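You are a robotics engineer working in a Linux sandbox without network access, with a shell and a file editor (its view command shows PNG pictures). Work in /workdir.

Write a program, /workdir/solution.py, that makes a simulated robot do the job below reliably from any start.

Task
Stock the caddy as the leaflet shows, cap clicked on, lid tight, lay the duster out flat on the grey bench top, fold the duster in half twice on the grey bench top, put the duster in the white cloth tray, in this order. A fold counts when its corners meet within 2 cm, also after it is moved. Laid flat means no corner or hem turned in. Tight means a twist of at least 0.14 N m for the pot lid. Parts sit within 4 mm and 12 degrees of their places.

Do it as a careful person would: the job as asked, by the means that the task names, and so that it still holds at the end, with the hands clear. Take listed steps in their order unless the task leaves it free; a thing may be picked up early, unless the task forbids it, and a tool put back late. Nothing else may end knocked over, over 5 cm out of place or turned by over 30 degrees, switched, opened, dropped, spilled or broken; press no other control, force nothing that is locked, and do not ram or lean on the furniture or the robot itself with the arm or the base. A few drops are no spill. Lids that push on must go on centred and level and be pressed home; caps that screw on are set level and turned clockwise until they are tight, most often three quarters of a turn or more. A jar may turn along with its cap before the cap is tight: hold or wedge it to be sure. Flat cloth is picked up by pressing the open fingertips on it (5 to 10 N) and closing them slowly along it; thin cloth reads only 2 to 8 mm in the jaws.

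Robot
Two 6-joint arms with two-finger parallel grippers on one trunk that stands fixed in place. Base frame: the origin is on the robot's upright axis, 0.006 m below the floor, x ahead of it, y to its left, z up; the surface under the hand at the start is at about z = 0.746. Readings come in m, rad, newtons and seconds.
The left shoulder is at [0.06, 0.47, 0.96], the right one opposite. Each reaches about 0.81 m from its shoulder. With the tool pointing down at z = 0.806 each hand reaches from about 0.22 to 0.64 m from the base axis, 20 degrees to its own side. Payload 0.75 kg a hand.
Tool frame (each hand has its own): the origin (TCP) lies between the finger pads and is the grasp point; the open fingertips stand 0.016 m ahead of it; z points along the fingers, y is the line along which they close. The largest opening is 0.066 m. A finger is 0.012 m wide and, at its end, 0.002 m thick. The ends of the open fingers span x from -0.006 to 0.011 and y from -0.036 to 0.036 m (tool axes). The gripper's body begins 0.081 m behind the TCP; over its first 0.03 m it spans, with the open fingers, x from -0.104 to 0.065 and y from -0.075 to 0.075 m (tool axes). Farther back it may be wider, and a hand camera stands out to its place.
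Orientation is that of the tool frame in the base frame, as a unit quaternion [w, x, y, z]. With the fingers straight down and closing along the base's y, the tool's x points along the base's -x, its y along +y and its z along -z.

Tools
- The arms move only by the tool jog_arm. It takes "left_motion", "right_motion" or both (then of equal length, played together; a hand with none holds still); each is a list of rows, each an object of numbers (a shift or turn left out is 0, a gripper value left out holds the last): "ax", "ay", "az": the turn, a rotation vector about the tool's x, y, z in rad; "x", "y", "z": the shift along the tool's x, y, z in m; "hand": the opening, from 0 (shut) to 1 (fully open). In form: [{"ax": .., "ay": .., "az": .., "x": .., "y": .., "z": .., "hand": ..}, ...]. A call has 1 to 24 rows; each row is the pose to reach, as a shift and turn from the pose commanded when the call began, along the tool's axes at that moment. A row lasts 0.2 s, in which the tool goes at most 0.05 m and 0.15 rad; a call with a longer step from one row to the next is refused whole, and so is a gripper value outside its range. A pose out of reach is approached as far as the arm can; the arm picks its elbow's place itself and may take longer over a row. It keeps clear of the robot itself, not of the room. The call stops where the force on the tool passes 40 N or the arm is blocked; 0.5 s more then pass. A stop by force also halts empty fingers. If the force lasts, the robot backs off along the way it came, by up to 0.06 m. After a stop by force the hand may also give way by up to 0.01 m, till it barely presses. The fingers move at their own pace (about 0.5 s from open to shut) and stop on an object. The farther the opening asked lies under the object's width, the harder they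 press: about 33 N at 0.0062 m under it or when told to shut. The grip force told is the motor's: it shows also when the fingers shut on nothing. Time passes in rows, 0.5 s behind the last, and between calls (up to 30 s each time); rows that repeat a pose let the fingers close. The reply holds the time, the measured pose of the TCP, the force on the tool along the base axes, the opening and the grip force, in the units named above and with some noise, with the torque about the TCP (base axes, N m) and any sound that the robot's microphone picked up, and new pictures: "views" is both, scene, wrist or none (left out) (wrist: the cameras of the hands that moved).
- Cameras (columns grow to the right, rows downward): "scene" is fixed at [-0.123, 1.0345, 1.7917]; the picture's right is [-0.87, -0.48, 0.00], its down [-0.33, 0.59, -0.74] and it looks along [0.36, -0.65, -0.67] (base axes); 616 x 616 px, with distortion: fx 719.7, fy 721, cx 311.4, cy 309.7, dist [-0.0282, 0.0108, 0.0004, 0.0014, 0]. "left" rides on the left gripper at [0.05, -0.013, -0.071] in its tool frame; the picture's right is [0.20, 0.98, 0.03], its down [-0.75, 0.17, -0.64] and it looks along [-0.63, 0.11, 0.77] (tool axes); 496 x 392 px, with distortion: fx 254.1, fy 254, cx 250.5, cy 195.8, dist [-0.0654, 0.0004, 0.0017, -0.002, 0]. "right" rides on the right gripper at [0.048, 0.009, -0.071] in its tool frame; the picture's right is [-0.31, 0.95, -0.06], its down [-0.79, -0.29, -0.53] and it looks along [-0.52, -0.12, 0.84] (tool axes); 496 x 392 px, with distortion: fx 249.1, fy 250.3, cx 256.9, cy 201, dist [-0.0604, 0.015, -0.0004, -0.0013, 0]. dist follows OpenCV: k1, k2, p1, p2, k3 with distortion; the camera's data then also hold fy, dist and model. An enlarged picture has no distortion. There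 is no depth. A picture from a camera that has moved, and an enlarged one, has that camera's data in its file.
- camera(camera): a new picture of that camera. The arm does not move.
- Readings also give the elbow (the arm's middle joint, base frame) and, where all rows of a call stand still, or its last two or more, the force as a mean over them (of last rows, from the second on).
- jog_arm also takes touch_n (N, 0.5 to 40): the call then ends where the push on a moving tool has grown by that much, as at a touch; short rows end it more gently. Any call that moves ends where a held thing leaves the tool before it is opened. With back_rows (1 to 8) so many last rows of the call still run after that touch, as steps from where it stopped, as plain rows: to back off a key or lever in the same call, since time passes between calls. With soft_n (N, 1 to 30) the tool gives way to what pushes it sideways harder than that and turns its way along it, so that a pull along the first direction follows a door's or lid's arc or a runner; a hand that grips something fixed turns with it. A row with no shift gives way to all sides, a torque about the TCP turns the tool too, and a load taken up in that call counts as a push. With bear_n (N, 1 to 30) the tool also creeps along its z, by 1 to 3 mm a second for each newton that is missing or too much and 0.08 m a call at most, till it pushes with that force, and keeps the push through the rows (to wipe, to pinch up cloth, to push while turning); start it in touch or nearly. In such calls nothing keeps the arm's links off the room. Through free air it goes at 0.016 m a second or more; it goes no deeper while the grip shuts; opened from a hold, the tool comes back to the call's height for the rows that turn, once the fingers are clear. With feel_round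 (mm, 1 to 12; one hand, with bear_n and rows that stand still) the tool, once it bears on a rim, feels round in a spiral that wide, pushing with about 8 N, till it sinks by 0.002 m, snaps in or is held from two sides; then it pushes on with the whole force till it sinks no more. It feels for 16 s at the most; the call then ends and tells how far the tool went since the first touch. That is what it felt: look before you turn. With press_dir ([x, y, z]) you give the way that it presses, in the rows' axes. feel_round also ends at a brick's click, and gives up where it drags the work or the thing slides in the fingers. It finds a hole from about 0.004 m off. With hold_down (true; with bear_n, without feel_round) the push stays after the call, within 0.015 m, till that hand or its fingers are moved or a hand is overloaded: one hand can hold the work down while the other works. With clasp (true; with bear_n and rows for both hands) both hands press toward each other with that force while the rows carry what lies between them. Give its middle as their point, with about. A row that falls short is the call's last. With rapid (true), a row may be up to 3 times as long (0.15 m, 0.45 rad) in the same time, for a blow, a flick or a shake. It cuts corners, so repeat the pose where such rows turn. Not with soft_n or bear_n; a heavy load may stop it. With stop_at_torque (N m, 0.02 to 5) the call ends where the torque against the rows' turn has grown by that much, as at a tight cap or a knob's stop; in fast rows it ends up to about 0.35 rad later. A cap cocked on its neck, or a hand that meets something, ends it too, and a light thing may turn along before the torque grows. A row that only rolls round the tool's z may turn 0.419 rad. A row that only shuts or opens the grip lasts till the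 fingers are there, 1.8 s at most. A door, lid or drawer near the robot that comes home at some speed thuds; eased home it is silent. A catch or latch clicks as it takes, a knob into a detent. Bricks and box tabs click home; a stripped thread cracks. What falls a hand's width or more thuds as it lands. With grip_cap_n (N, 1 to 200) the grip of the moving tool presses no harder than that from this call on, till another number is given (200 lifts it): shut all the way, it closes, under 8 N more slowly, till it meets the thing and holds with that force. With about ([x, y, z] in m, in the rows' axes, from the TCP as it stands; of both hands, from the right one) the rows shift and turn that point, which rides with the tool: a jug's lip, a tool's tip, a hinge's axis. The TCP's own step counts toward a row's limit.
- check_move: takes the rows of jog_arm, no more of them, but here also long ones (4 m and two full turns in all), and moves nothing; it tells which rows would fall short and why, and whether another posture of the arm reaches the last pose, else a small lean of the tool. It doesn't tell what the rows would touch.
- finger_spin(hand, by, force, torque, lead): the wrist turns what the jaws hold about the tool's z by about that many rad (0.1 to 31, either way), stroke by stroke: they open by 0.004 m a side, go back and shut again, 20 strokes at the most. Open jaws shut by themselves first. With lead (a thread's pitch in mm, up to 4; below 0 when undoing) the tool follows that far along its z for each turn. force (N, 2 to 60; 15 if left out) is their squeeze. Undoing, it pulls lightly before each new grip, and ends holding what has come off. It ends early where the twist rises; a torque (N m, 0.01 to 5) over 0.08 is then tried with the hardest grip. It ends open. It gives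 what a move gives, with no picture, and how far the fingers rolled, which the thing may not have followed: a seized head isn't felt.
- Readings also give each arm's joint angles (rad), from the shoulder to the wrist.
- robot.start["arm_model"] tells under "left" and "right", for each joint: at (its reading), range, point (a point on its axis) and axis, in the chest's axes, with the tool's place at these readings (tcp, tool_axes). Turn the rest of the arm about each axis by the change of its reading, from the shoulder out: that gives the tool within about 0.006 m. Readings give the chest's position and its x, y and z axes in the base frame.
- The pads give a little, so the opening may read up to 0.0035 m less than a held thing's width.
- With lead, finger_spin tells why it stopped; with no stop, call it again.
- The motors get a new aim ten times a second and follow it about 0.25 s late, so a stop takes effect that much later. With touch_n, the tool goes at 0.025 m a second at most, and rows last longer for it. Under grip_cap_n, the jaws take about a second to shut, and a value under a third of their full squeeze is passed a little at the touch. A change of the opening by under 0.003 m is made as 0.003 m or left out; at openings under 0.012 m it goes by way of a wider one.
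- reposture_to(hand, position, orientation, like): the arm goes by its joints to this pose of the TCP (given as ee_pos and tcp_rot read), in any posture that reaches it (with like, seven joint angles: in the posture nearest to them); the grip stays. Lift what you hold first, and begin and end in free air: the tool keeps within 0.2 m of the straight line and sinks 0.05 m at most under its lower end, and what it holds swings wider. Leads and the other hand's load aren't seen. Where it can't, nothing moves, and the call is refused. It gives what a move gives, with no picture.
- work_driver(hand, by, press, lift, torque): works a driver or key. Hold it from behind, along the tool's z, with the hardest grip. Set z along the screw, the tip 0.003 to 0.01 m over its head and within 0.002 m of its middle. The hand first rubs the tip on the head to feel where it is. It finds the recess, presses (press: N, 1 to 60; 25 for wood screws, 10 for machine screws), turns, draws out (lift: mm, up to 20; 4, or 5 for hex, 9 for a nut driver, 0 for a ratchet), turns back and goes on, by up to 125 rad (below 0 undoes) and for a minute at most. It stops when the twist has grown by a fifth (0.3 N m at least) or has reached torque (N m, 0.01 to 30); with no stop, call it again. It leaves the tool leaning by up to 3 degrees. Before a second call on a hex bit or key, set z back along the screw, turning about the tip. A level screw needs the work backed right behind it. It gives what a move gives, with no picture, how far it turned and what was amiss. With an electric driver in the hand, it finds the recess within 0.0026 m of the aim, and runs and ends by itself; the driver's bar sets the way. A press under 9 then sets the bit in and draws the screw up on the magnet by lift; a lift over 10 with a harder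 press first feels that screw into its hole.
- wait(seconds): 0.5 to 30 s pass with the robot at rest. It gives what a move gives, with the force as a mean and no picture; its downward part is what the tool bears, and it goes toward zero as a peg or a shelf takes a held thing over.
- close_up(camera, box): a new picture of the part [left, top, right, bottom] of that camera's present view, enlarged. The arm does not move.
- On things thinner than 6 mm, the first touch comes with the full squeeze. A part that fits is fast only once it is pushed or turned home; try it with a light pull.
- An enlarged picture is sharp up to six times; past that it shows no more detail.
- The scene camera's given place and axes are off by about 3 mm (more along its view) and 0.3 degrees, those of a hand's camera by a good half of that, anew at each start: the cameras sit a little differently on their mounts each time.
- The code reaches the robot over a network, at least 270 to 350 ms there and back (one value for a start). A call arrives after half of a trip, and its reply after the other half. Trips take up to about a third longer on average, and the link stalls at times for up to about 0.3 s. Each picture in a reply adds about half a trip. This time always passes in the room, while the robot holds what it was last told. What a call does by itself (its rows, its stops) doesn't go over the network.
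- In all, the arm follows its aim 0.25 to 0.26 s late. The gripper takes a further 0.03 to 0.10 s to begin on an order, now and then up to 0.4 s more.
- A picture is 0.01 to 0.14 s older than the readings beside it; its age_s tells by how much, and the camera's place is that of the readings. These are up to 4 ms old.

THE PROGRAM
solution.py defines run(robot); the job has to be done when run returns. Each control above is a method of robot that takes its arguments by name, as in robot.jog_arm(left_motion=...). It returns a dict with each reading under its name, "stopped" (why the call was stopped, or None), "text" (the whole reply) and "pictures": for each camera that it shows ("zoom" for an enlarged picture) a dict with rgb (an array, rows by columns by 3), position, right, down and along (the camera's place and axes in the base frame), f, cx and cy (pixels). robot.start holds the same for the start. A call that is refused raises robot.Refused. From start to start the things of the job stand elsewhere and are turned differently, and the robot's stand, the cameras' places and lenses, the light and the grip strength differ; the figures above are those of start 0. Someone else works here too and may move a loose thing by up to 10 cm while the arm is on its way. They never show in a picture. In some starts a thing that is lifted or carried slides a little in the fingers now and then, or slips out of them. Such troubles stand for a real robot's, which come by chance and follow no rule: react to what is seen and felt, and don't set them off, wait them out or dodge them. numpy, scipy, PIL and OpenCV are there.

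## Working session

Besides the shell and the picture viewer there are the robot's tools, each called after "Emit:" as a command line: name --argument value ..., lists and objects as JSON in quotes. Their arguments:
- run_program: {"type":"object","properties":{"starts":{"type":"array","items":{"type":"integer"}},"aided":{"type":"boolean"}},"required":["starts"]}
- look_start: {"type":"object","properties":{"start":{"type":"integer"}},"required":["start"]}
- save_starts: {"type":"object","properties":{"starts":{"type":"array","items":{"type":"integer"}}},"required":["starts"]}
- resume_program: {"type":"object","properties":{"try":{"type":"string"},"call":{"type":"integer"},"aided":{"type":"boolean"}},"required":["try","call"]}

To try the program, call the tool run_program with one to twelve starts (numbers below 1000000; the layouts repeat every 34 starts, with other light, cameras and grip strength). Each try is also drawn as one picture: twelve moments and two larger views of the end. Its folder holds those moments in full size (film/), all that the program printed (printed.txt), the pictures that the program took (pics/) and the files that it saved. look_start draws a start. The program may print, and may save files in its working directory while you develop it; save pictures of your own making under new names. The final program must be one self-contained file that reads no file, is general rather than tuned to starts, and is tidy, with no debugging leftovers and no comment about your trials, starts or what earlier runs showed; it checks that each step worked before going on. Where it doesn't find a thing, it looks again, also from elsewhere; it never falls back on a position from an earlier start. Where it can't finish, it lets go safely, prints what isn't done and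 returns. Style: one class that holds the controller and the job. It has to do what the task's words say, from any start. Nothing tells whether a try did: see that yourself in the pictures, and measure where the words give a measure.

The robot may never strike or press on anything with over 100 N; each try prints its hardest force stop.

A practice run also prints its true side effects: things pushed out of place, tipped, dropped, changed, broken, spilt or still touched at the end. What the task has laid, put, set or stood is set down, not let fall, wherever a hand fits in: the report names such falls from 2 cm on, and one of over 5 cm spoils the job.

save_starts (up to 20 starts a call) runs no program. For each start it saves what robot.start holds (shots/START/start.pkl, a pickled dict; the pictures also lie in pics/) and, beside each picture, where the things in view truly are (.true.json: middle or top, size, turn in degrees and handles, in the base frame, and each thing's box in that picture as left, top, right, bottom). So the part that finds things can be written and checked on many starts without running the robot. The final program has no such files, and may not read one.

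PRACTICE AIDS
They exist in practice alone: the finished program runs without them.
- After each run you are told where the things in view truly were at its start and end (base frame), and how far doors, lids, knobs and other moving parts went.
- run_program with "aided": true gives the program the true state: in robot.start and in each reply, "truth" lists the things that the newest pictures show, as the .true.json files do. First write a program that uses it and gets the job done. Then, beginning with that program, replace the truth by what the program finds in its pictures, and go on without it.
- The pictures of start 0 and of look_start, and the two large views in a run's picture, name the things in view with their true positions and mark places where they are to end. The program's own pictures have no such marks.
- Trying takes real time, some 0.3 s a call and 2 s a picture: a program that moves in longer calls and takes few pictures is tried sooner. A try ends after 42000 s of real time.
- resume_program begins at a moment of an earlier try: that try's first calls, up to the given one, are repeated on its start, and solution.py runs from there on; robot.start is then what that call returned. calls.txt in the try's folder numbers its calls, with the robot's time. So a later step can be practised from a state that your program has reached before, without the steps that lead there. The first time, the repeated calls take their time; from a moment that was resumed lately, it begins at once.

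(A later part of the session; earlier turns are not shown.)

View /workdir/tmp/a.png

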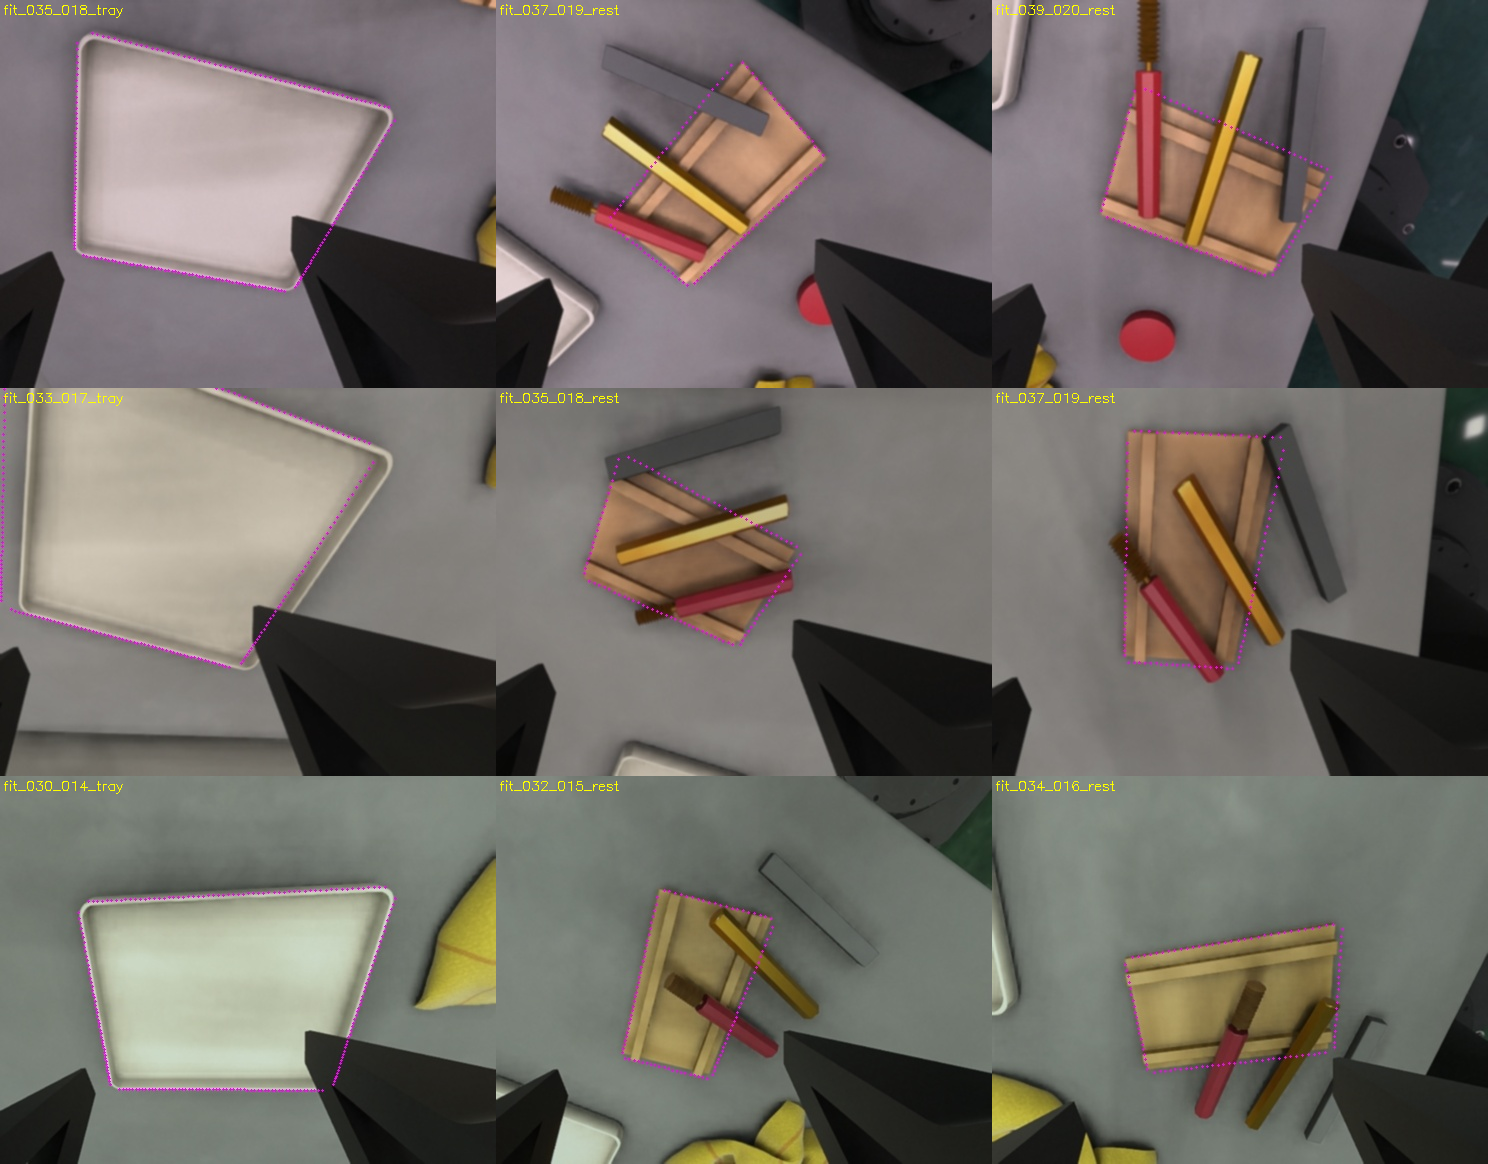

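View /workdir/tmp/b.png

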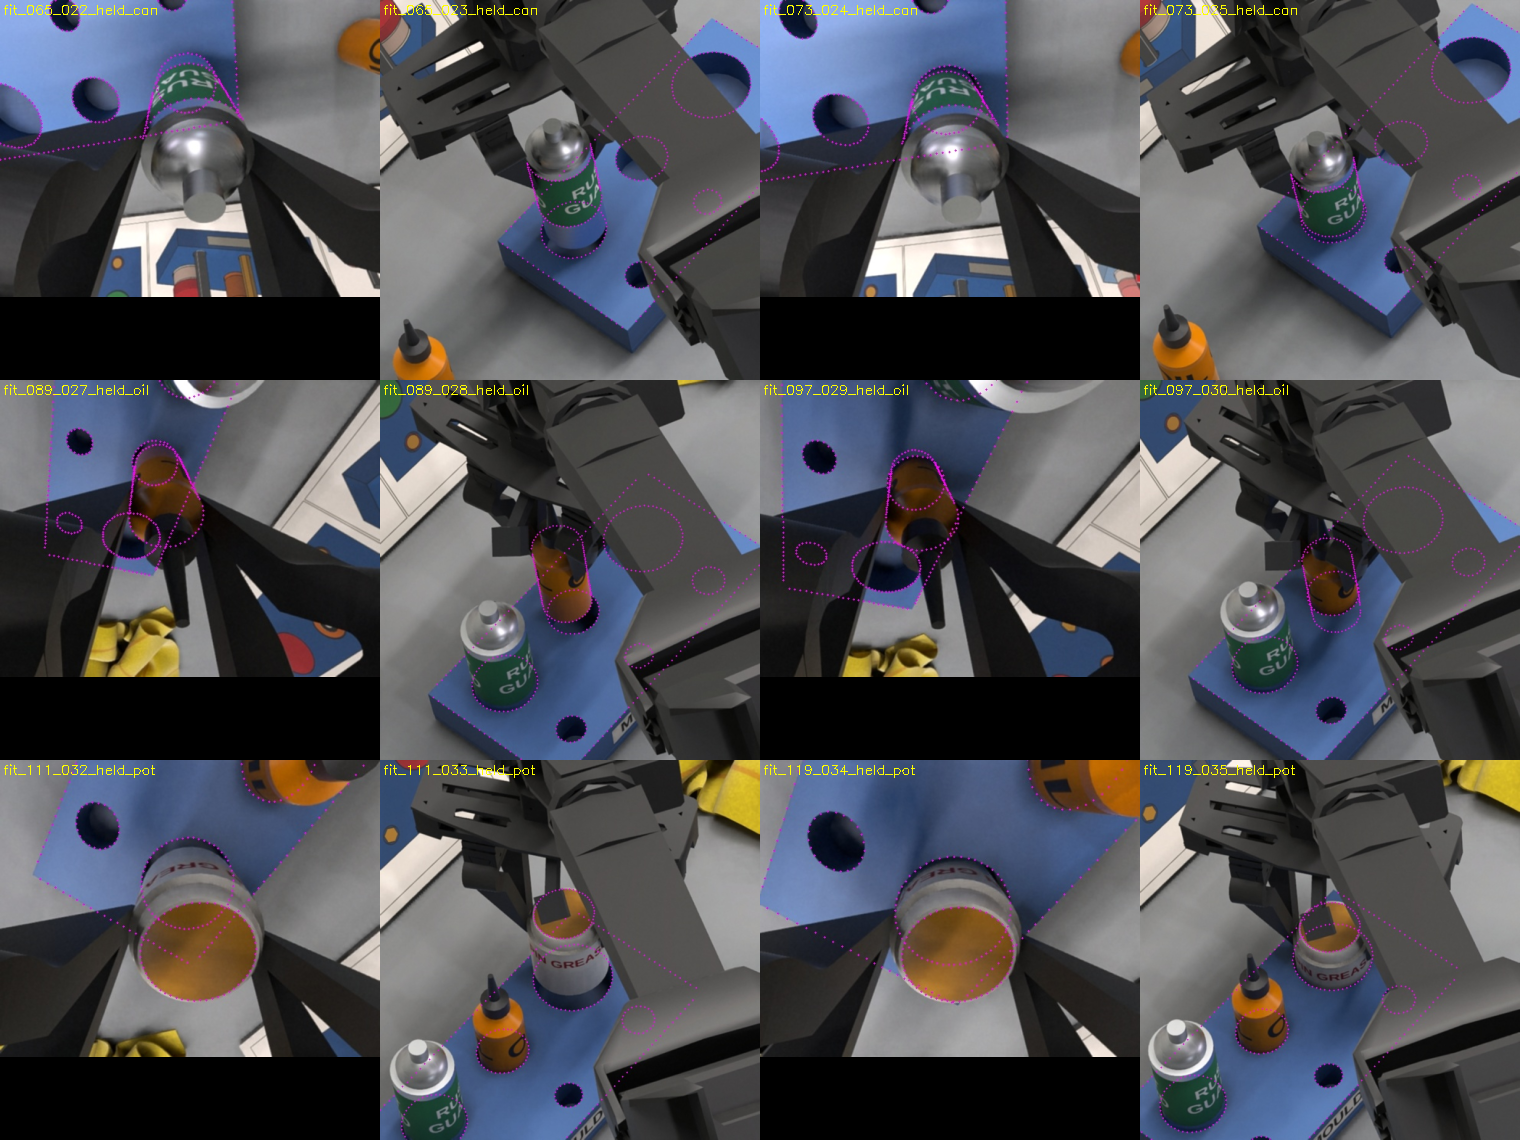

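```bash
cd /workdir && sed -i 's/^CADDY_FLOOR = 0.004/CADDY_FLOOR = 0.007/' src/10_head.py && python3 build.py - && cat tmp/tab.py && python3 tmp/tab.py; python3 -c "
from dev.util import *
for r in ('015_start1/','015_start3'):
    j=state(r.rstrip('/')) if r!='015_start1/' else None
    if j is None:
        j=Dev.__new__(Dev);j.__dict__.update(pickle.load(open('runs/015_start1/state_122_row.pkl','rb')))
    print(r,{n:(j.place[n][:2,3].round(3).tolist(),round(length(flat(j.place[n][:3,3]-SHOULDER['left'])),3)) for n in j.place})
    print(j.true('lid'),j.true('cap'),j.true('pot'),j.true('can'))
"
```

```text
import json,glob,numpy as np
rows={}
for i in range(34):
    d={}
    for c in ('scene','left','right'):
        t=json.load(open(f'shots/{i}/pics/000_{c}.true.json'))['things']
        d.update({x['name']:x for x in t})
    s=f'{i:2d} '
    z0=d['care caddy']['foot_top_z'][0]
    for n,k in [('care caddy','cad'),('spray can','can'),('grease pot','pot'),('oil bottle','oil'),('can cap','cap'),('pot lid','lid'),('wire brush','br'),('brass rod','rod'),('polishing stone','st'),('duster','du'),('cloth tray','tray'),('tool rest','rest')]:
        x=d.get(n)
        if x is None: s+=f'{k}:-- '; continue
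        c=x['centre']; s+=f"{k} {c[0]*100:.0f},{c[1]*100:.0f}"
        if k in('cad','tray','rest'): s+=f"@{x['yaw']:.0f}"
        if k in('br','rod','st'): s+=f"z{(c[2]-z0)*1000:.0f}"
        s+=' '
    b=d.get('grey bench top'); s+=f"z0 {z0} "+(f"B {b['top'][:2]} {b['yaw']}" if b else '')
    print(s)
    for n,x in d.items(): rows.setdefault(n,set()).add(tuple(x.get('size',[])))
for n in rows: print(n,rows[n])
for i in range(34):
    c=json.load(open(f'shots/{i}/pics/000_scene.json')); print(i,np.round(c['position'],2),round(c['f']),end=' | ')
 0 cad 35,33@-105 can 55,16 pot 40,8 oil 46,27 cap 50,31 lid 37,-13 br 40,-37z18 rod 36,-36z18 st 31,-37z6 du 52,-10 tray 67,-35@-114 rest 42,-37@-91 z0 0.746 B [0.581, -0.058] -87.0
 1 cad 51,21@-91 can 39,39 pot 38,13 oil 54,40 cap 35,-1 lid 38,-12 br 39,-29z19 rod 35,-27z18 st 30,-29z14 du 55,-7 tray 53,-42@-106 rest 35,-24@-104 z0 0.746 
 2 cad 54,12@73 can 28,24 pot 56,26 oil 49,31 cap 33,7 lid 30,-6 br 34,-41z14 rod 31,-42z18 st 27,-43z14 du 46,-12 tray 55,-37@-108 rest 30,-39@-116 z0 0.734 B [0.556, -0.123] -91.0
 3 cad 56,25@-86 can 46,28 pot 32,14 oil 42,42 cap 30,30 lid 60,8 br 37,-39z19 rod 33,-40z18 st 29,-41z13 du 52,-8 tray 66,-36@-108 rest 36,-41@-22 z0 0.738 
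 4 cad 42,35@-98 can 46,16 pot 43,50 oil 54,15 cap 33,13 lid 40,11 br 40,-33z13 rod 36,-31z16 st 32,-30z12 du 50,-2 tray:-- rest 35,-37@-141 z0 0.735 B [0.583, -0.006] -87.0
 5 cad 59,26@-99 can 50,24 pot 33,1 oil 43,24 cap 42,8 lid 52,6 br 34,-47z17 rod 30,-45z15 st 27,-42z15 du 46,-17 tray:-- rest 33,-41@-133 z0 0.748 B [0.573, -0.142] -96.0
 6 cad 53,33@-65 can 43,22 pot 33,17 oil 65,-2 cap 31,2 lid 53,7 br 41,-36z19 rod 37,-37z17 st 32,-38z6 du 53,-14 tray 62,-45@-113 rest 41,-34@-94 z0 0.741 B [0.605, -0.113] -89.0
 7 cad 52,15@-134 can 29,6 pot 48,36 oil 30,-6 cap 35,15 lid 40,-6 br 41,-43z19 rod 35,-46z18 st 31,-47z6 du 56,-13 tray:-- rest 40,-42@-69 z0 0.731 B [0.61, -0.132] -90.0
 8 cad 51,29@-72 can 31,44 pot 40,46 oil 26,18 cap 33,29 lid 37,17 br 41,-39z13 rod 36,-40z17 st 32,-40z18 du 48,-4 tray:-- rest:-- z0 0.737 B [0.566, -0.018] -83.0
 9 cad 52,26@-4 can 48,7 pot 34,16 oil 54,4 cap 67,-2 lid 44,-3 br 40,-43z15 rod 36,-41z18 st 32,-40z13 du 52,-22 tray 61,-50@-108 rest 38,-38@-156 z0 0.746 B [0.616, -0.187] -89.0
10 cad 54,24@-79 can 43,24 pot 36,6 oil 43,-2 cap 31,12 lid 42,31 br 40,-35z16 rod 36,-35z18 st 31,-37z6 du 50,-13 tray 63,-35@-72 rest 38,-31@-64 z0 0.736 B [0.57, -0.095] -85.0
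11 cad 56,29@-86 can 35,33 pot 40,18 oil 41,7 cap 43,28 lid 56,14 br 35,-28z19 rod 29,-30z18 st 24,-30z6 du 43,-3 tray 49,-42@-117 rest 32,-26@-57 z0 0.745 B [0.553, -0.052] -96.0
12 cad 50,30@55 can 32,36 pot 31,21 oil 29,29 cap 34,16 lid 28,-6 br 34,-34z19 rod 37,-33z18 st 28,-34z15 du 48,-3 tray:-- rest 35,-31@-58 z0 0.74 B [0.583, -0.016] -89.0
13 cad 55,35@61 can 48,22 pot 39,15 oil 38,40 cap 34,24 lid 40,27 br 36,-24z20 rod 32,-27z18 st 27,-27z18 du 51,-3 tray 54,-27@-77 rest 33,-28@-82 z0 0.745 B [0.563, 0.019] -92.0
14 cad 58,27@-97 can 36,10 pot 34,-7 oil 47,5 cap 61,7 lid 31,17 br 39,-42z19 rod 35,-43z18 st 29,-43z6 du 50,-11 tray 62,-37@-115 rest 37,-41@-35 z0 0.748 B [0.6, -0.11] -89.0
15 cad 64,26@-103 can 35,-10 pot 57,12 oil 55,41 cap 41,22 lid 45,11 br 32,-43z19 rod 42,-41z18 st 37,-42z18 du 56,-13 tray 63,-42@-135 rest 38,-42@-61 z0 0.748 B [0.622, -0.092] -91.0
16 cad 61,26@-85 can 37,16 pot 32,37 oil 65,2 cap 45,19 lid 37,-4 br 38,-39z19 rod 33,-38z17 st 29,-37z6 du 52,-8 tray:-- rest 39,-36@-94 z0 0.739 B [0.604, -0.064] -93.0
17 cad 45,42@-176 can 34,30 pot 42,6 oil 58,21 cap 52,18 lid 34,-1 br 38,-41z13 rod 34,-40z16 st 29,-38z12 du 51,-10 tray 61,-38@-95 rest 34,-46@-137 z0 0.737 B [0.559, -0.054] -87.0
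18 cad 68,26@-112 can 39,28 pot 51,34 oil 43,12 cap 62,11 lid 41,37 br 40,-22z19 rod 36,-21z15 st 32,-20z6 du 56,-10 tray:-- rest 40,-26@-82 z0 0.731 B [0.625, -0.054] -97.0
19 cad 58,29@-71 can 30,22 pot 34,31 oil 58,49 cap 45,22 lid 35,-0 br 40,-39z19 rod 36,-37z18 st 32,-35z6 du 55,1 tray:-- rest 40,-37@-147 z0 0.747 B [0.595, -0.015] -87.0
20 cad 56,21@-123 can 68,18 pot 37,14 oil 37,9 cap 50,41 lid 37,0 br 38,-37z19 rod 34,-33z18 st 28,-34z18 du 53,-0 tray 54,-34@-98 rest 33,-34@-94 z0 0.744 B [0.593, -0.059] -94.0
21 cad 56,38@-98 can 38,35 pot 31,36 oil 24,39 cap 61,9 lid 35,18 br 39,-29z19 rod 35,-30z18 st 31,-33z6 du 49,-10 tray:-- rest 38,-27@-64 z0 0.746 B [0.576, -0.066] -85.0
22 cad 50,31@93 can 62,25 pot 34,-8 oil 51,10 cap 38,6 lid 30,30 br 38,-32z16 rod 34,-31z18 st 30,-29z14 du 53,-8 tray 65,-28@-120 rest 33,-33@-144 z0 0.738 B [0.573, -0.041] -88.0
23 cad 55,24@-105 can 53,7 pot 32,30 oil 30,2 cap 40,1 lid 51,39 br 43,-41z14 rod 38,-41z17 st 33,-41z6 du 54,-11 tray:-- rest 37,-34@-138 z0 0.732 B [0.601, -0.057] -84.0
24 cad 55,24@-66 can 36,16 pot 38,-2 oil 34,23 cap 45,2 lid 55,8 br 36,-42z18 rod 31,-43z14 st 27,-43z6 du 50,-10 tray:-- rest 38,-41@-125 z0 0.733 B [0.595, -0.101] -95.0
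25 cad 52,25@-74 can 38,37 pot 30,7 oil 37,-14 cap 42,2 lid 33,24 br 43,-45z18 rod 38,-44z16 st 34,-43z6 du 49,-8 tray:-- rest:-- z0 0.732 B [0.595, -0.076] -84.0
26 cad 15,71@11 can 49,59 pot 23,42 oil 37,55 cap:-- lid 39,25 br 50,20z15 rod 48,16z18 st 45,13z18 du 46,42 tray 66,24@-50 rest 50,14@-64 z0 0.738 
27 cad 60,37@89 can 59,12 pot 50,13 oil 41,25 cap 37,45 lid 33,-5 br 39,-23z13 rod 35,-25z14 st 28,-28z6 du 50,-5 tray 60,-34@-83 rest 38,-29@-84 z0 0.736 B [0.59, -0.047] -92.0
28 cad 52,24@-115 can 30,-6 pot 56,8 oil 37,29 cap 39,3 lid 33,20 br 36,-38z19 rod 32,-38z17 st 28,-36z18 du 51,-15 tray 60,-38@-98 rest 35,-34@-98 z0 0.737 B [0.581, -0.076] -91.0
29 cad 50,47@77 can 60,23 pot 61,10 oil 40,23 cap 35,14 lid 43,34 br 36,-20z19 rod 33,-18z18 st 28,-18z18 du 49,-1 tray 55,-37@-124 rest 34,-16@-94 z0 0.748 B [0.567, 0.013] -93.0
30 cad 50,23@65 can 32,22 pot 56,3 oil 37,14 cap 35,-4 lid 45,2 br 40,-39z19 rod 36,-38z16 st 32,-36z13 du 57,-16 tray:-- rest 37,-42@-80 z0 0.74 B [0.613, -0.119] -93.0
31 cad 62,19@-55 can 62,46 pot 42,19 oil 40,32 cap 47,11 lid 36,20 br 42,-24z19 rod 37,-24z18 st 31,-24z16 du 52,-8 tray:-- rest 38,-26@-72 z0 0.737 B [0.625, -0.055] -95.0
32 cad 56,16@-100 can 38,-9 pot 43,2 oil 46,36 cap 29,7 lid 58,39 br 39,-37z19 rod 35,-40z15 st 31,-39z15 du 53,-20 tray 62,-48@-112 rest 36,-34@-93 z0 0.743 B [0.596, -0.145] -90.0
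33 cad 44,16@-99 can 58,14 pot 31,16 oil 52,33 cap 36,-2 lid 43,-0 br 32,-46z19 rod 28,-47z18 st 24,-48z18 du 47,-20 tray 59,-46@-110 rest 27,-49@-87 z0 0.731 B [0.546, -0.164] -95.0
care caddy {(0.19, 0.096, 0.03)}
spray can {(0.035, 0.035, 0.101)}
grease pot {(0.044, 0.044, 0.052)}
oil bottle {(0.028, 0.028, 0.1)}
wire brush {(0.014, 0.014, 0.112)}
brass rod {(0.012, 0.014, 0.11)}
polishing stone {(0.012, 0.012, 0.1)}
can cap {(0.035, 0.035, 0.027)}
pot lid {(0.047, 0.047, 0.012)}
duster {()}
grey bench top {(1.18, 0.68)}
white cloth tray {(0.234, 0.184)}
tool rest {(0.08, 0.13, 0.012)}
cloth tray {(0.24, 0.19, 0.025)}
leaflet {(0.42, 0.193, 0.265)}
0 [-0.12  1.03  1.79] 720 | 1 [-0.06  0.76  2.06] 712 | 2 [-0.49 -1.21  2.17] 722 | 3 [0.19 0.89 1.52] 556 | 4 [0.16 0.86 1.63] 525 | 5 [0.1  0.69 2.15] 652 | 6 [-0.3   1.25  2.  ] 797 | 7 [0.13 0.52 1.81] 519 | 8 [0.09 0.11 2.02] 559 | 9 [0.04 0.56 2.17] 655 | 10 [ 0.18 -1.05  1.52] 489 | 11 [-0.03  1.16  2.33] 781 | 12 [0.2  0.93 1.58] 554 | 13 [0.16 0.97 1.54] 555 | 14 [0.03 1.02 1.84] 736 | 15 [-0.01  0.55  1.81] 505 | 16 [0.17 0.91 1.49] 568 | 17 [0.16 0.91 1.51] 552 | 18 [0.03 1.28 2.21] 774 | 19 [0.09 0.65 1.81] 495 | 20 [0.08 0.74 2.15] 649 | 21 [ 0.18 -1.14  1.31] 448 | 22 [-0.32  1.43  1.85] 781 | 23 [ 0.12 -0.93  1.61] 527 | 24 [0.17 0.81 2.1 ] 674 | 25 [ 0.04 -1.26  1.76] 646 | 26 [ 0.57 -0.3   1.86] 480 | 27 [0.17 0.92 1.5 ] 555 | 28 [0.02 0.82 2.06] 682 | 29 [-0.01  0.64  1.79] 527 | 30 [-0.09 -0.9   2.07] 606 | 31 [-0.04  0.82  2.01] 730 | 32 [-0.24  1.3   1.95] 821 | 33 [0.   1.26 2.13] 758 | 015_start1/ {'caddy': ([0.519, 0.21], np.float64(0.527)), 'leaflet': ([0.669, 0.262], np.float64(0.644)), 'tray': ([0.539, -0.424], np.float64(1.014)), 'rest': ([0.353, -0.24], np.float64(0.768)), 'cap': ([0.358, -0.017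], np.float64(0.571)), 'lid': ([0.386, -0.124], np.float64(0.678)), 'can': ([0.538, 0.273], np.float64(0.517)), 'oil': ([0.536, 0.215], np.float64(0.541)), 'pot': ([0.535, 0.151], np.float64(0.572))}
{'name': 'pot lid', 'centre': [0.381, -0.121, 0.753], 'size': [0.047, 0.047, 0.012], 'yaw': 28.0, 'tilt': 0, 'foot_top_z': [0.746, 0.759]} {'name': 'can cap', 'centre': [0.353, -0.014, 0.76], 'size': [0.035, 0.035, 0.027], 'yaw': 99.0, 'tilt': 0, 'foot_top_z': [0.746, 0.773]} {'name': 'grease pot', 'centre': [0.531, 0.153, 0.779], 'size': [0.044, 0.044, 0.052], 'yaw': 131.0, 'tilt': 0, 'foot_top_z': [0.753, 0.805]} {'name': 'spray can', 'centre': [0.534, 0.275, 0.804], 'size': [0.035, 0.035, 0.101], 'yaw': -159.0, 'tilt': 0, 'foot_top_z': [0.753, 0.854]}
015_start3 {'caddy': ([0.565, 0.245], np.float64(0.553)), 'leaflet': ([0.694, 0.261], np.float64(0.668)), 'tray': ([0.696, -0.351], np.float64(1.039)), 'rest': ([0.36, -0.392], np.float64(0.912)), 'cap': ([0.303, 0.295], np.float64(0.3)), 'lid': ([0.603, 0.075], np.float64(0.672)), 'can': ([0.578, 0.311], np.float64(0.542)), 'oil': ([0.583, 0.252], np.float64(0.566)), 'pot': ([0.587, 0.189], np.float64(0.598))}
{'name': 'pot lid', 'centre': [0.598, 0.078, 0.745], 'size': [0.047, 0.047, 0.012], 'yaw': -112.0, 'tilt': 0, 'foot_top_z': [0.738, 0.751]} {'name': 'can cap', 'centre': [0.299, 0.298, 0.752], 'size': [0.035, 0.035, 0.027], 'yaw': -24.0, 'tilt': 0, 'foot_top_z': [0.738, 0.765]} {'name': 'grease pot', 'centre': [0.581, 0.192, 0.771], 'size': [0.044, 0.044, 0.052], 'yaw': -82.0, 'tilt': 0, 'foot_top_z': [0.745, 0.797]} {'name': 'spray can', 'centre': [0.575, 0.312, 0.796], 'size': [0.035, 0.035, 0.101], 'yaw': -155.0, 'tilt': 0, 'foot_top_z': [0.745, 0.846]}
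```

```bash
cd /workdir && cat > tmp/x5b.py <<'EOF'
def put_on(j,h,n,base,z0,z1):
    seat=j.hole(base,z0)
    T=j.best_placing(h,j.held[h],seat,('caddy',base))[1];j.travel(h,j.posture(h,shifted(T,.06*UP)));j.slide(h,shifted(T,(z1-z0+.012)*UP),.012)
    measure(j,h,j.hole(base,.03));seat=j.hole(base,z0);T=j.best_placing(h,j.held[h],seat,('caddy',base))[1]
    j.slide(h,shifted(T,(z1-z0+.003)*UP),.005);j.settle(h,shifted(T,(z1-z0+.003)*UP),j.held[h][1][:3,3],.0007,3);j.note('settled',(foot(j,h)-seat)*1000)
    return seat,T
def show(j,h,n,b):
    j.look('scene',j.caddy_corners(margin=.03)+.05*UP);j.look(h);j.note(j.true(n),j.true(b),j.true('caddy')['centre'])
def experiment(j):
    h='left';j.call('wait',seconds=.5)
    pick(j,h,'cap');seat,T=put_on(j,h,'cap','can',.087,.098);d=[float(x) for x in -j.tool(h)[2,:3]]
    for f in (5,12,20,30):
        j.play({h:[j.aim[h]]*10},bear_n=f,press_dir=d);j.note('borne',f,(foot(j,h)-seat)*1000,j.force(h),j.width(h));show(j,h,'cap','can')
    j.set_jaws(h,.05);j.place['cap']=pose(np.eye(3),seat);j.held[h]=None;j.slide(h,shifted(j.tool(h),.05*UP));show(j,h,'cap','can');j.mark('cap')
    pick(j,h,'lid');seat,T=put_on(j,h,'lid','pot',.05,.06);d=[float(x) for x in -j.tool(h)[2,:3]]
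    j.play({h:[j.aim[h]]*10},bear_n=4,press_dir=d);j.note('borne',(foot(j,h)-seat)*1000,j.force(h),j.width(h));show(j,h,'lid','pot')
    j.set_jaws(h,.058);j.held[h]=None;j.slide(h,shifted(j.tool(h),.06*UP));show(j,h,'lid','pot');j.mark('lidset')
EOF
(echo "STATE='/workdir/runs/015_start1/state_122_row.pkl'"; cat tmp/s0.py tmp/x5b.py) > tmp/x5.py; python3 build.py tmp/x5.py
```

```text
(no output)
```

Emit:
resume_program --try "015_start1" --call 122 --aided true

```text
start 1: the program ran to its end; ended at 286 s after 55 calls; force stops 0; side effects: none; picture: runs/016_start1/film.png
truly, at the start (base frame, m): care caddy middle [0.513, 0.212, 0.761], turned -91.0 degrees; spray can middle [0.39, 0.393, 0.797], turned -151.0 degrees; grease pot middle [0.378, 0.129, 0.772], turned 153.0 degrees; oil bottle middle [0.536, 0.396, 0.796], turned 115.0 degrees; wire brush middle [0.392, -0.287, 0.765], turned -106.0 degrees; brass rod middle [0.349, -0.27, 0.764], turned 78.0 degrees; polishing stone middle [0.304, -0.289, 0.76], turned 76.0 degrees; can cap middle [0.353, -0.014, 0.76], turned 99.0 degrees; pot lid middle [0.381, -0.121, 0.753], turned 28.0 degrees; duster middle [0.554, -0.073, 0.764], its own corners [[0.469, -0.009, 0.747], [0.477, -0.124, 0.765], [0.623, -0.083, 0.747], [0.597, 0.039, 0.747]], 29% lying open; tool rest middle [0.35, -0.245, 0.752], turned -104.0 degrees; cloth tray middle [0.532, -0.421, 0.759], turned -106.0 degrees
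truly, at the end (base frame, m): care caddy middle [0.514, 0.212, 0.761], turned -91.0 degrees; spray can middle [0.533, 0.276, 0.804], turned -156.0 degrees; grease pot middle [0.532, 0.153, 0.779], turned 130.0 degrees; oil bottle middle [0.532, 0.216, 0.803], turned 38.0 degrees; wire brush middle [0.392, -0.287, 0.765], turned -106.0 degrees; brass rod middle [0.349, -0.27, 0.764], turned 78.0 degrees; polishing stone middle [0.304, -0.289, 0.76], turned 76.0 degrees; can cap middle [0.533, 0.276, 0.847], turned 119.0 degrees; pot lid middle [0.537, 0.15, 0.807], turned 122.0 degrees; duster middle [0.554, -0.073, 0.764], its own corners [[0.469, -0.009, 0.747], [0.477, -0.124, 0.765], [0.623, -0.083, 0.747], [0.597, 0.039, 0.747]], 29% lying open; grey bench top top [0.595, -0.093, 0.746], turned -88.0 degrees; white cloth tray top [0.532, -0.421, 0.75], turned -106.0 degrees; leaflet middle [0.757, 0.261, 0.879], turned -92.0 degrees; tool rest middle [0.35, -0.245, 0.752], turned -104.0 degrees; cloth tray middle [0.532, -0.421, 0.759], turned -106.0 degrees
```

```bash
cd /workdir && bash tmp/last.sh 5 300 20 | sed -e "s/'size': \[[^]]*\], //g" -e "s/'name': //g" | cut -c1-330
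```

```text
/workdir/runs/016_start1
[125 207.1] confirm cap left 0.9979 0.7625 [358.46 -16.96 748.71] -0.0 ('vs truth', [0.5, -0.9, -0.5], 99.0, 0)
[128 212.7] before grip [-0.77  0.05  0.28] lean 0.0
[129 214.4] gripped 0.0335 [-0.58 -0.51  0.35]
[134 223.4]   caddy in view [0.35] [-0.03  0.16  0.  ]
[134 223.4]   caddy in view [0.32] [ 0.04  0.01 -0.  ]
[134 223.4]   fit [0.72] [ 0.51 -0.47 -0.26] [0.11 0.45] [-0.06  0.28]
[134 223.4]   fit [0.74] [ 0.47 -0.58  0.08] [-0.34  0.8 ] [-0.06  0.28]
[134 223.4]   fit [0.78 0.76] [ 0.54 -0.63 -0.27] [-0.02  0.85] [-0.06  0.28]
[134 223.4] ('vs truth', [-0.3, -0.2, -1.1], 102.0, 0)
[137 228.4] settled [ 0.45 -0.49 14.4 ]
[138 231.2] borne 5 [ 2.21 -1.11  0.96] [-1.6  0.   7.5] 0.0335
[140 231.2] {'can cap', 'centre': [0.535, 0.274, 0.848], 'yaw': 113.0, 'tilt': 1, 'foot_top_z': [0.835, 0.862]} {'spray can', 'centre': [0.534, 0.275, 0.804], 'yaw': -159.0, 'tilt': 
[141 235.2]    >> jog_arm None | heard: snap
[141 235.2] borne 12 [ 2.5  -1.65 -0.03] [-2.5  0.5 11.9] 0.0335
[143 235.2] {'can cap', 'centre': [0.535, 0.274, 0.847], 'yaw': 114.0, 'tilt': 1, 'foot_top_z': [0.834, 0.861]} {'spray can', 'centre': [0.535, 0.274, 0.804], 'yaw': -159.0, 'tilt': 
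[144 239.2] borne 20 [ 5.53 -3.67 -0.69] [-3.9  0.8 20.9] 0.0333
[146 239.2] {'can cap', 'centre': [0.538, 0.272, 0.848], 'yaw': 116.0, 'tilt': 3, 'foot_top_z': [0.833, 0.863]} {'spray can', 'centre': [0.536, 0.274, 0.804], 'yaw': -158.0, 'tilt': 
[147 243.2] borne 30 [11.5  -8.22 -1.76] [-5.   0.4 29.2] 0.0333
[149 243.2] {'can cap', 'centre': [0.543, 0.268, 0.848], 'yaw': 119.0, 'tilt': 9, 'foot_top_z': [0.831, 0.865]} {'spray can', 'centre': [0.538, 0.272, 0.805], 'yaw': -155.0, 'tilt': 
[153 247.3] {'can cap', 'centre': [0.533, 0.276, 0.847], 'yaw': 119.0, 'tilt': 0, 'foot_top_z': [0.834, 0.861]} {'spray can', 'centre': [0.533, 0.276, 0.804], 'yaw': -156.0, 'tilt': 
[153 247.3] MARK cap real 46 cpu 2
[156 255.5] confirm lid left 1.0 1.0 [ 386.62 -123.89  748.71] 0.0 ('vs truth', [0.7, -0.8, -0.8], 28.0, 0)
[160 261.6] before grip [-0.64 -0.41 -0.1 ] lean 0.5
[161 263.5] gripped 0.0461 [-0.53 -0.1  -0.78]
[166 271.4]   caddy in view [0.4] [-0.07  0.21  0.  ]
[166 271.4]   caddy in view [0.5] [ 0.05  0.03 -0.  ]
[166 271.4]   fit [0.85] [-0.25  0.15  0.32] [-0.73  0.12] [-0.5   0.34]
[166 271.4]   fit [0.52] [-0.41 -0.59  0.05] [-0.32  0.15] [-0.5   0.34]
[166 271.4]   fit [0.85 0.53] [-0.71 -0.25  0.74] [-0.21  0.36] [-0.5   0.34]
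[166 271.4] ('vs truth', [-0.0, 0.4, -0.3], 125.0, 1)
[170 277.8] settled [ 1.09 -0.05 13.67]
[171 280.8] borne [ 5.42 -3.37 10.14] [-5.4  5.4  7.4] 0.0461
[173 280.8] {'pot lid', 'centre': [0.536, 0.15, 0.812], 'yaw': 124.0, 'tilt': 2, 'foot_top_z': [0.805, 0.819]} {'grease pot', 'centre': [0.532, 0.153, 0.779], 'yaw': 130.0, 'tilt': 0
[177 285.0] {'pot lid', 'centre': [0.537, 0.15, 0.807], 'yaw': 122.0, 'tilt': 22, 'foot_top_z': [0.789, 0.824]} {'grease pot', 'centre': [0.532, 0.153, 0.779], 'yaw': 130.0, 'tilt': 
[177 285.0] MARK lidset real 79 cpu 2
```

View /workdir/tmp/a.png

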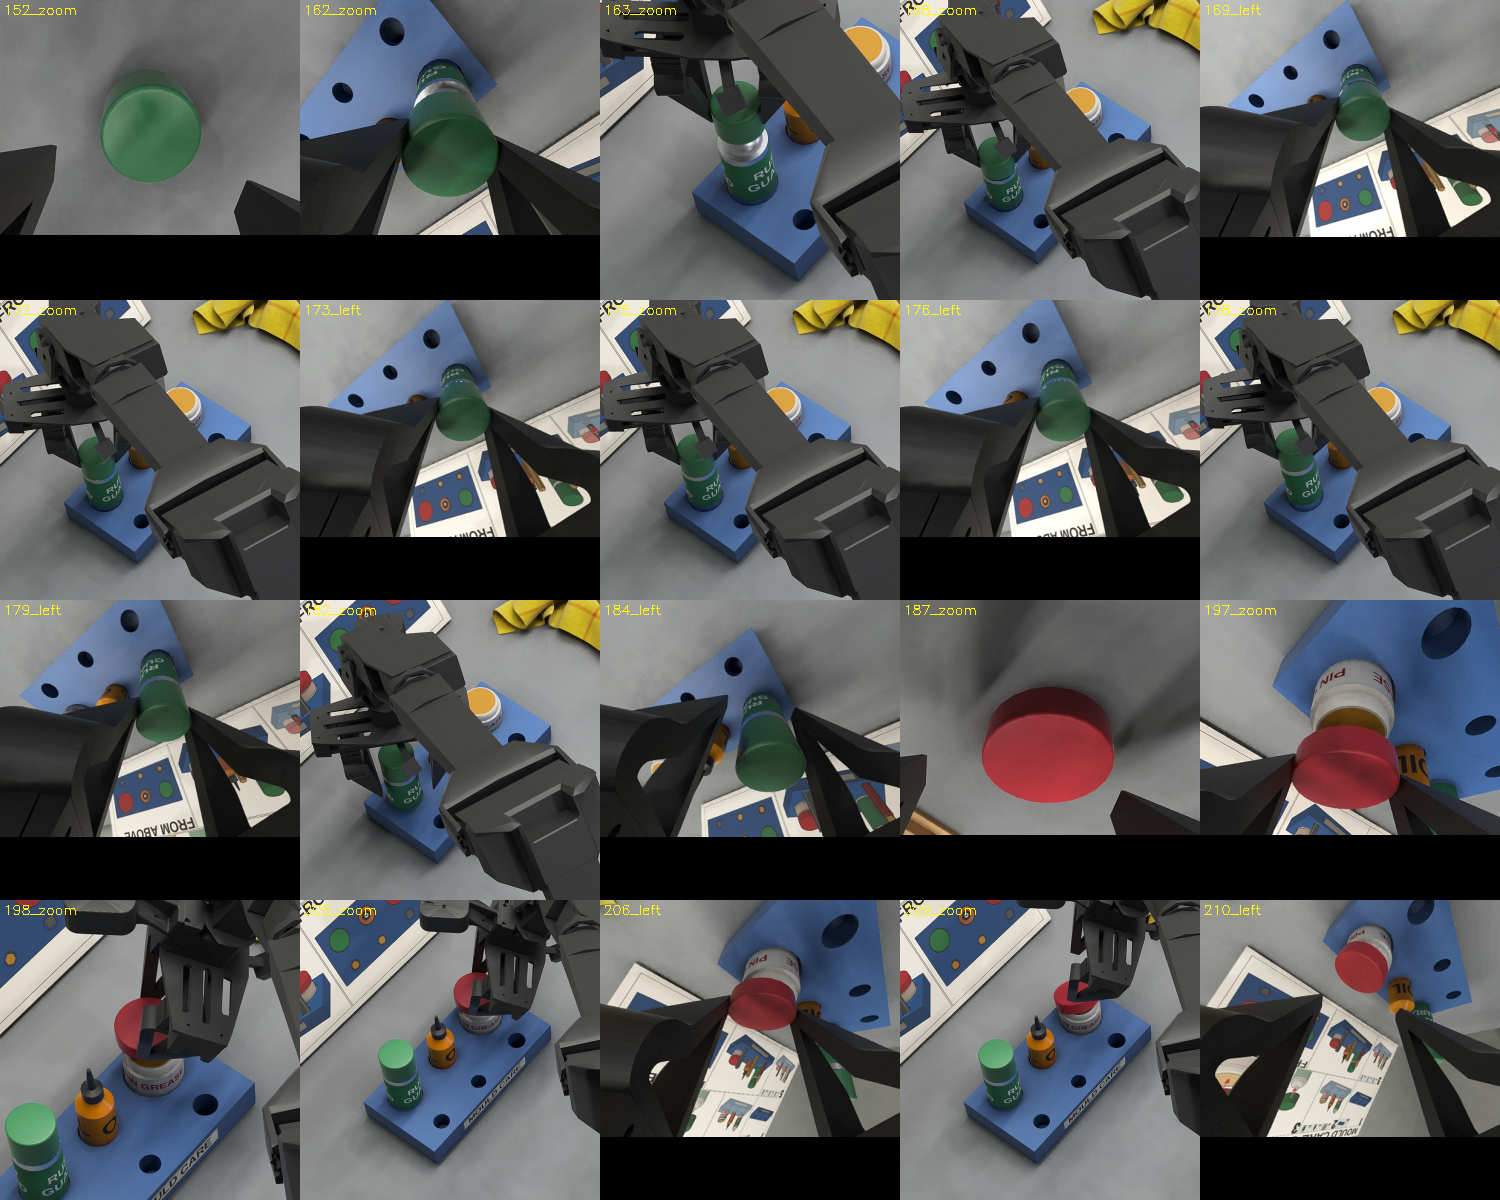

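```bash
cd /workdir && cat > tmp/k.py <<'EOF'
from dev.util import *
np.set_printoptions(precision=4)
for run in ('015_start1','015_start3','015_start18','013_start8'):
  log=pickle.load(open(f'runs/{run}/log.pkl','rb'))
  for h in HANDS:
    X=[];Y=[];prev=None
    for a,b in zip(log,log[1:]):
        r=a['reply']
        if a['control']!='jog_arm' or h+'_motion' not in a['args']: continue
        if r['stopped'] or 'bear_n' in a['args'] or 'out of reach' in r['text']: prev=None;continue
        q=a['q'][h];T=forward(h,q)
        J=np.array([np.r_[turn_vector(forward(h,q+1e-4*s)[:3,:3]@T[:3,:3].T),(forward(h,q+1e-4*s)-T)[:3,3]] for s in np.eye(6)])/1e-4
        tau=J@np.r_[r[h+'_moment'],r[h+'_wrist_force']];cur=(q-b['aim'][h],tau)
        if prev is not None: X.append(cur[0]-prev[0]);Y.append(cur[1]-prev[1])
        prev=cur
    X=np.array(X);Y=np.array(Y)
    if len(X)>5: print(run,h,len(X),((X*Y).sum(0)/(X*X).sum(0)).round(0),((Y*Y).sum(0)/(X*Y).sum(0)).round(0),np.abs(Y).max(0).round(2))
EOF
python3 tmp/k.py
```

```text
015_start1 left 52 [  0.  43.  61.   4. -19.   0.] [  34.   98.  155.  274. -240.   24.] [0.98 2.88 3.24 0.59 2.22 0.09]
015_start1 right 13 [ 3. -0. -1.  0. -2. -0.] [  17. -263. -259.    3.  -50.   -0.] [1.92 1.53 3.15 0.29 2.22 0.07]
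015_start3 left 50 [-0. 35. 31. -0. -4.  0.] [-7624.   228.   200. -3762. -1498.     3.] [1.33 6.19 3.53 0.43 2.4  0.1 ]
015_start3 right 12 [ 3. -4. 54. -3. -6. -0.] [  45.  -97.  186. -100. -255.   -0.] [1.25 1.4  3.75 0.65 2.51 0.08]
015_start18 left 49 [ 0. 12. -2. -0.  4. -0.] [ 26.  85. -55. -15.  44.  -1.] [1.18 2.74 3.35 0.72 2.49 0.1 ]
015_start18 right 12 [  0.  10.  11.   3. -82.   0.] [ 120.   57.  234.  110. -342.    1.] [1.23 1.43 3.02 0.53 2.12 0.09]
```

```bash
cd /workdir && python3 - <<'EOF'
s=open('tmp/k.py').read()
s=s.replace("X=np.array(X);Y=np.array(Y)","X=np.array(X);Y=np.array(Y);k=np.abs(X).max(1)<.04;X=X[k];Y=Y[k]")
exec(s)
EOF
```

```text
015_start1 left 49 [  8.  45.  90.   4. -34.   2.] [1018.  114.  155.  300. -299.   22.] [0.98 2.88 3.24 0.59 2.22 0.09]
015_start1 right 10 [67. 13. 83. -7. 73.  2.] [ 555.  334.  178. -131.  471.    7.] [1.92 1.53 3.15 0.29 2.22 0.07]
015_start3 left 49 [ 22.  38.  76.  -0. -22.   0.] [  969.   232.   171. -4443.  -624.   133.] [1.33 6.19 3.53 0.43 2.4  0.1 ]
015_start3 right 10 [ 85.  -9.  74.  -3. -40.   1.] [ 499. -222.  262. -146. -491.    8.] [1.25 1.4  3.75 0.65 2.51 0.06]
015_start18 left 45 [ 18.  45.  74.   3. -39.  -1.] [1787.  104.  132.  202. -385.  -42.] [1.18 2.74 3.35 0.72 2.49 0.1 ]
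015_start18 right 11 [  26.   21.   77.    3. -193.    0.] [ 673.   70.  206.  109. -338.  319.] [1.23 1.43 3.02 0.53 2.12 0.09]
```

```bash
cd /workdir && cat runs/015_start18/printed.txt | cut -c1-400; grep -n -B3 -A4 'left the tool' runs/015_start18/notes.txt | cut -c1-250; python3 - <<'EOF'
from dev.util import *
log=pickle.load(open('runs/015_start18/log.pkl','rb'))
for i,l in enumerate(log):
    if l['reply'].get('stopped') and 'held' in l['reply']['stopped']:
        for k in log[i-2:i+2]: print(k['n'],k['reply']['time'],k['tool']['left'][:3,3].round(3),k['reply']['left_grip_width'],k['reply']['left_grasp_force'])
EOF
python3 -c "
import json
for t in json.load(open('/workdir/shots/3/pics/000_right.true.json'))['things']: print(t)" | cut -c1-250
```

```text
78-[99 178.1] confirm pot left 1.0 1.0 [511.87 333.9  731.24] 0.0 ('vs truth', [0.6, 0.8, 0.0], -109.0, 0)
79-[103 184.7] before grip [ 0.57 -0.08 -0.26] lean 0.65
80-[104 186.4] gripped 0.0426 [ 0.95  0.31 -0.06]
81:[106 190.3]    >> jog_arm stopped in row 5 (left hand): the held thing left the tool; the commanded pose is now the measured one | heard: thud / stopped in row 5 (left hand): the held thing left the tool; the commanded pose is now the measured one
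82-[109 195.7]   caddy in view [0.55] [-0.22 -0.28 -0.  ]
83-[109 195.7]   caddy in view [0.68] [ 0.21 -0.17 -0.  ]
84-[109 195.7]   fit [0.] [0. 0. 0.] [0.4  0.14] [0.4  0.14]
85-[109 195.7]   fit [0.] [0. 0. 0.] [0.4  0.14] [0.4  0.14]
65 112.9 [0.72 0.31 0.84] 0.0338 20.9
66 114.6 [0.72 0.32 0.83] 0.0338 21.0
67 124.3 [0.72 0.32 0.81] 0.0336 20.5
{'name': 'care caddy', 'centre': [0.56, 0.248, 0.753], 'size': [0.19, 0.096, 0.03], 'yaw': -86.0, 'tilt': 0, 'foot_top_z': [0.738, 0.768]}
{'name': 'spray can', 'centre': [0.459, 0.28, 0.789], 'size': [0.035, 0.035, 0.101], 'yaw': -164.0, 'tilt': 0, 'foot_top_z': [0.738, 0.839]}
{'name': 'grease pot', 'centre': [0.317, 0.144, 0.764], 'size': [0.044, 0.044, 0.052], 'yaw': 140.0, 'tilt': 0, 'foot_top_z': [0.738, 0.79]}
{'name': 'oil bottle', 'centre': [0.421, 0.415, 0.788], 'size': [0.028, 0.028, 0.1], 'yaw': -47.0, 'tilt': 0, 'foot_top_z': [0.738, 0.838]}
{'name': 'wire brush', 'centre': [0.373, -0.386, 0.757], 'size': [0.014, 0.014, 0.112], 'yaw': 16.0, 'tilt': 90, 'foot_top_z': [0.75, 0.764], 'box': [159, 75, 221, 125]}
{'name': 'brass rod', 'centre': [0.33, -0.399, 0.756], 'size': [0.012, 0.014, 0.11], 'yaw': 158.0, 'tilt': 90, 'foot_top_z': [0.75, 0.762], 'box': [136, 42, 200, 98]}
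{'name': 'polishing stone', 'centre': [0.287, -0.408, 0.751], 'size': [0.012, 0.012, 0.1], 'yaw': -22.0, 'tilt': 84, 'foot_top_z': [0.738, 0.763], 'box': [113, 7, 181, 63]}
{'name': 'can cap', 'centre': [0.299, 0.298, 0.752], 'size': [0.035, 0.035, 0.027], 'yaw': -24.0, 'tilt': 0, 'foot_top_z': [0.738, 0.765]}
{'name': 'pot lid', 'centre': [0.598, 0.078, 0.745], 'size': [0.047, 0.047, 0.012], 'yaw': -112.0, 'tilt': 0, 'foot_top_z': [0.738, 0.751], 'box': [506, 168, 522, 174]}
{'name': 'duster', 'centre': [0.517, -0.079, 0.757], 'corners': [[0.629, -0.145, 0.751], [0.584, 0.037, 0.739], [0.431, -0.023, 0.753], [0.424, -0.122, 0.746]], 'top_z': 0.799, 'own_corners': [[0.454, -0.006, 0.739], [0.416, -0.115, 0.739], [0.597, -
{'name': 'white cloth tray', 'top': [0.659, -0.365, 0.742], 'size': [0.234, 0.184], 'yaw': -108.0}
{'name': 'tool rest', 'centre': [0.355, -0.406, 0.744], 'size': [0.08, 0.13, 0.012], 'yaw': -22.0, 'tilt': 0, 'foot_top_z': [0.738, 0.75], 'box': [123, 52, 219, 123]}
{'name': 'cloth tray', 'centre': [0.659, -0.365, 0.751], 'size': [0.24, 0.19, 0.025], 'yaw': -108.0, 'tilt': 0, 'foot_top_z': [0.738, 0.763], 'box': [192, 188, 317, 269]}Traceback (most recent call last):
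  File "<stdin>", line 5, in <module>
KeyError: 'time'
```

```bash
cd /workdir && python3 - <<'EOF'
from dev.util import *
import lib
for run in ('015_start1/','015_start18/'):
    run='runs/'+run;log=pickle.load(open(run+'log.pkl','rb'))
    fs=sorted(glob.glob(run+'/pics/*.png'),key=lambda f:int(f.split('/')[-1].split('_')[0]));ls=[l for l in log if l['control'] in('camera','close_up')];fs=fs[len(fs)-len(ls):]
    for cam in ('right','left','scene'):
        out=[]
        for f,l in zip(fs,ls):
            if l['args']['camera']!=cam: continue
            v=load((f,l));im=v['image'].reshape(-1,3);hs=v['hsv'].reshape(-1,3);k=(hs[:,1]<.22)&(hs[:,2]>.5)
            m=np.median(im[k],0);out.append(f'{m[1]:.2f}({m[0]/m[1]:.2f},{m[2]/m[1]:.2f})');g=l['grey']
        print(run,cam,g,' '.join(out[:22]))
EOF
```

```text
runs/015_start1/ right [146.01 158.58 151.68] 0.80(1.07,1.07) 0.80(1.07,1.06) 0.72(1.07,1.07) 0.76(1.07,1.06) 0.71(1.07,1.07) 0.72(1.07,1.07) 0.64(1.07,1.07) 0.80(1.07,1.06) 0.79(1.07,1.06) 0.77(1.08,1.06)
runs/015_start1/ left [138.18 139.03 135.58] 0.98(1.00,1.01) 0.93(1.00,1.01) 0.94(1.00,1.01) 0.83(0.99,1.02) 0.92(1.00,1.02) 0.85(0.99,1.02) 0.95(1.00,1.02) 0.76(0.99,1.02) 0.86(1.00,1.01) 0.89(1.00,1.01) 0.74(1.00,1.01) 0.89(1.00,1.02) 0.89(1.00,1.01) 0.70(1.00,1.01) 0.89(1.01,1.01) 0.93(1.00,1.02)
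runs/015_start1/ scene [136.1  138.02 137.18] 0.99(1.00,0.99) 0.93(1.00,1.00) 0.97(1.00,0.99) 0.97(1.00,0.99) 0.99(0.99,1.00) 0.97(1.00,1.00) 0.92(1.00,1.00) 0.91(1.01,1.00) 0.94(1.00,1.00) 0.94(0.99,1.01) 0.76(0.97,1.00) 0.60(1.02,1.00) 0.87(1.00,1.00) 0.96(1.00,1.00) 0.94(1.00,1.00) 0.92(1.01,1.00) 0.76(1.00,1.00) 0.77(1.01,1.00) 0.87(1.00,1.00) 0.80(1.01,1.00) 0.85(1.00,1.00) 0.87(1.00,1.00)
runs/015_start18/ right [160.19 155.1  151.98] 0.85(0.94,0.94) 0.87(0.94,0.93) 0.78(0.94,0.93) 0.85(0.94,0.94) 0.76(0.94,0.93) 0.83(0.94,0.94) 0.91(0.94,0.94) 0.87(0.94,0.93) 0.80(0.94,0.93) 0.81(0.94,0.94)
runs/015_start18/ left [161.54 151.1  152.77] 0.99(0.90,0.91) 0.93(0.90,0.92) 0.94(0.90,0.91) 0.89(0.90,0.91) 0.91(0.90,0.91) 0.86(0.90,0.91) 0.92(0.90,0.91) 0.87(0.90,0.91) 0.84(0.90,0.93) 0.95(0.91,0.91) 0.91(0.91,0.91) 0.94(0.90,0.91) 0.92(0.90,0.91) 1.02(0.90,0.92) 0.86(0.90,0.91) 1.03(0.91,0.91) 0.94(0.90,0.92)
runs/015_start18/ scene [154.2  160.99 146.12] 0.96(1.00,1.00) 0.88(1.00,1.01) 0.96(1.00,1.00) 0.92(1.00,1.01) 0.91(1.00,1.01) 0.88(1.00,1.01) 0.91(1.00,1.01) 0.92(1.00,1.01) 0.93(1.00,1.01) 0.90(0.99,1.01) 0.91(1.00,1.01) 0.90(0.99,1.00) 0.80(1.00,1.01) 0.80(1.00,1.01) 0.81(1.00,1.01) 0.79(1.00,1.00) 0.83(1.00,1.01) 0.80(1.00,1.00) 0.80(0.99,1.00) 0.85(1.00,1.01) 0.85(1.00,1.01) 0.83(1.00,1.01)
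```

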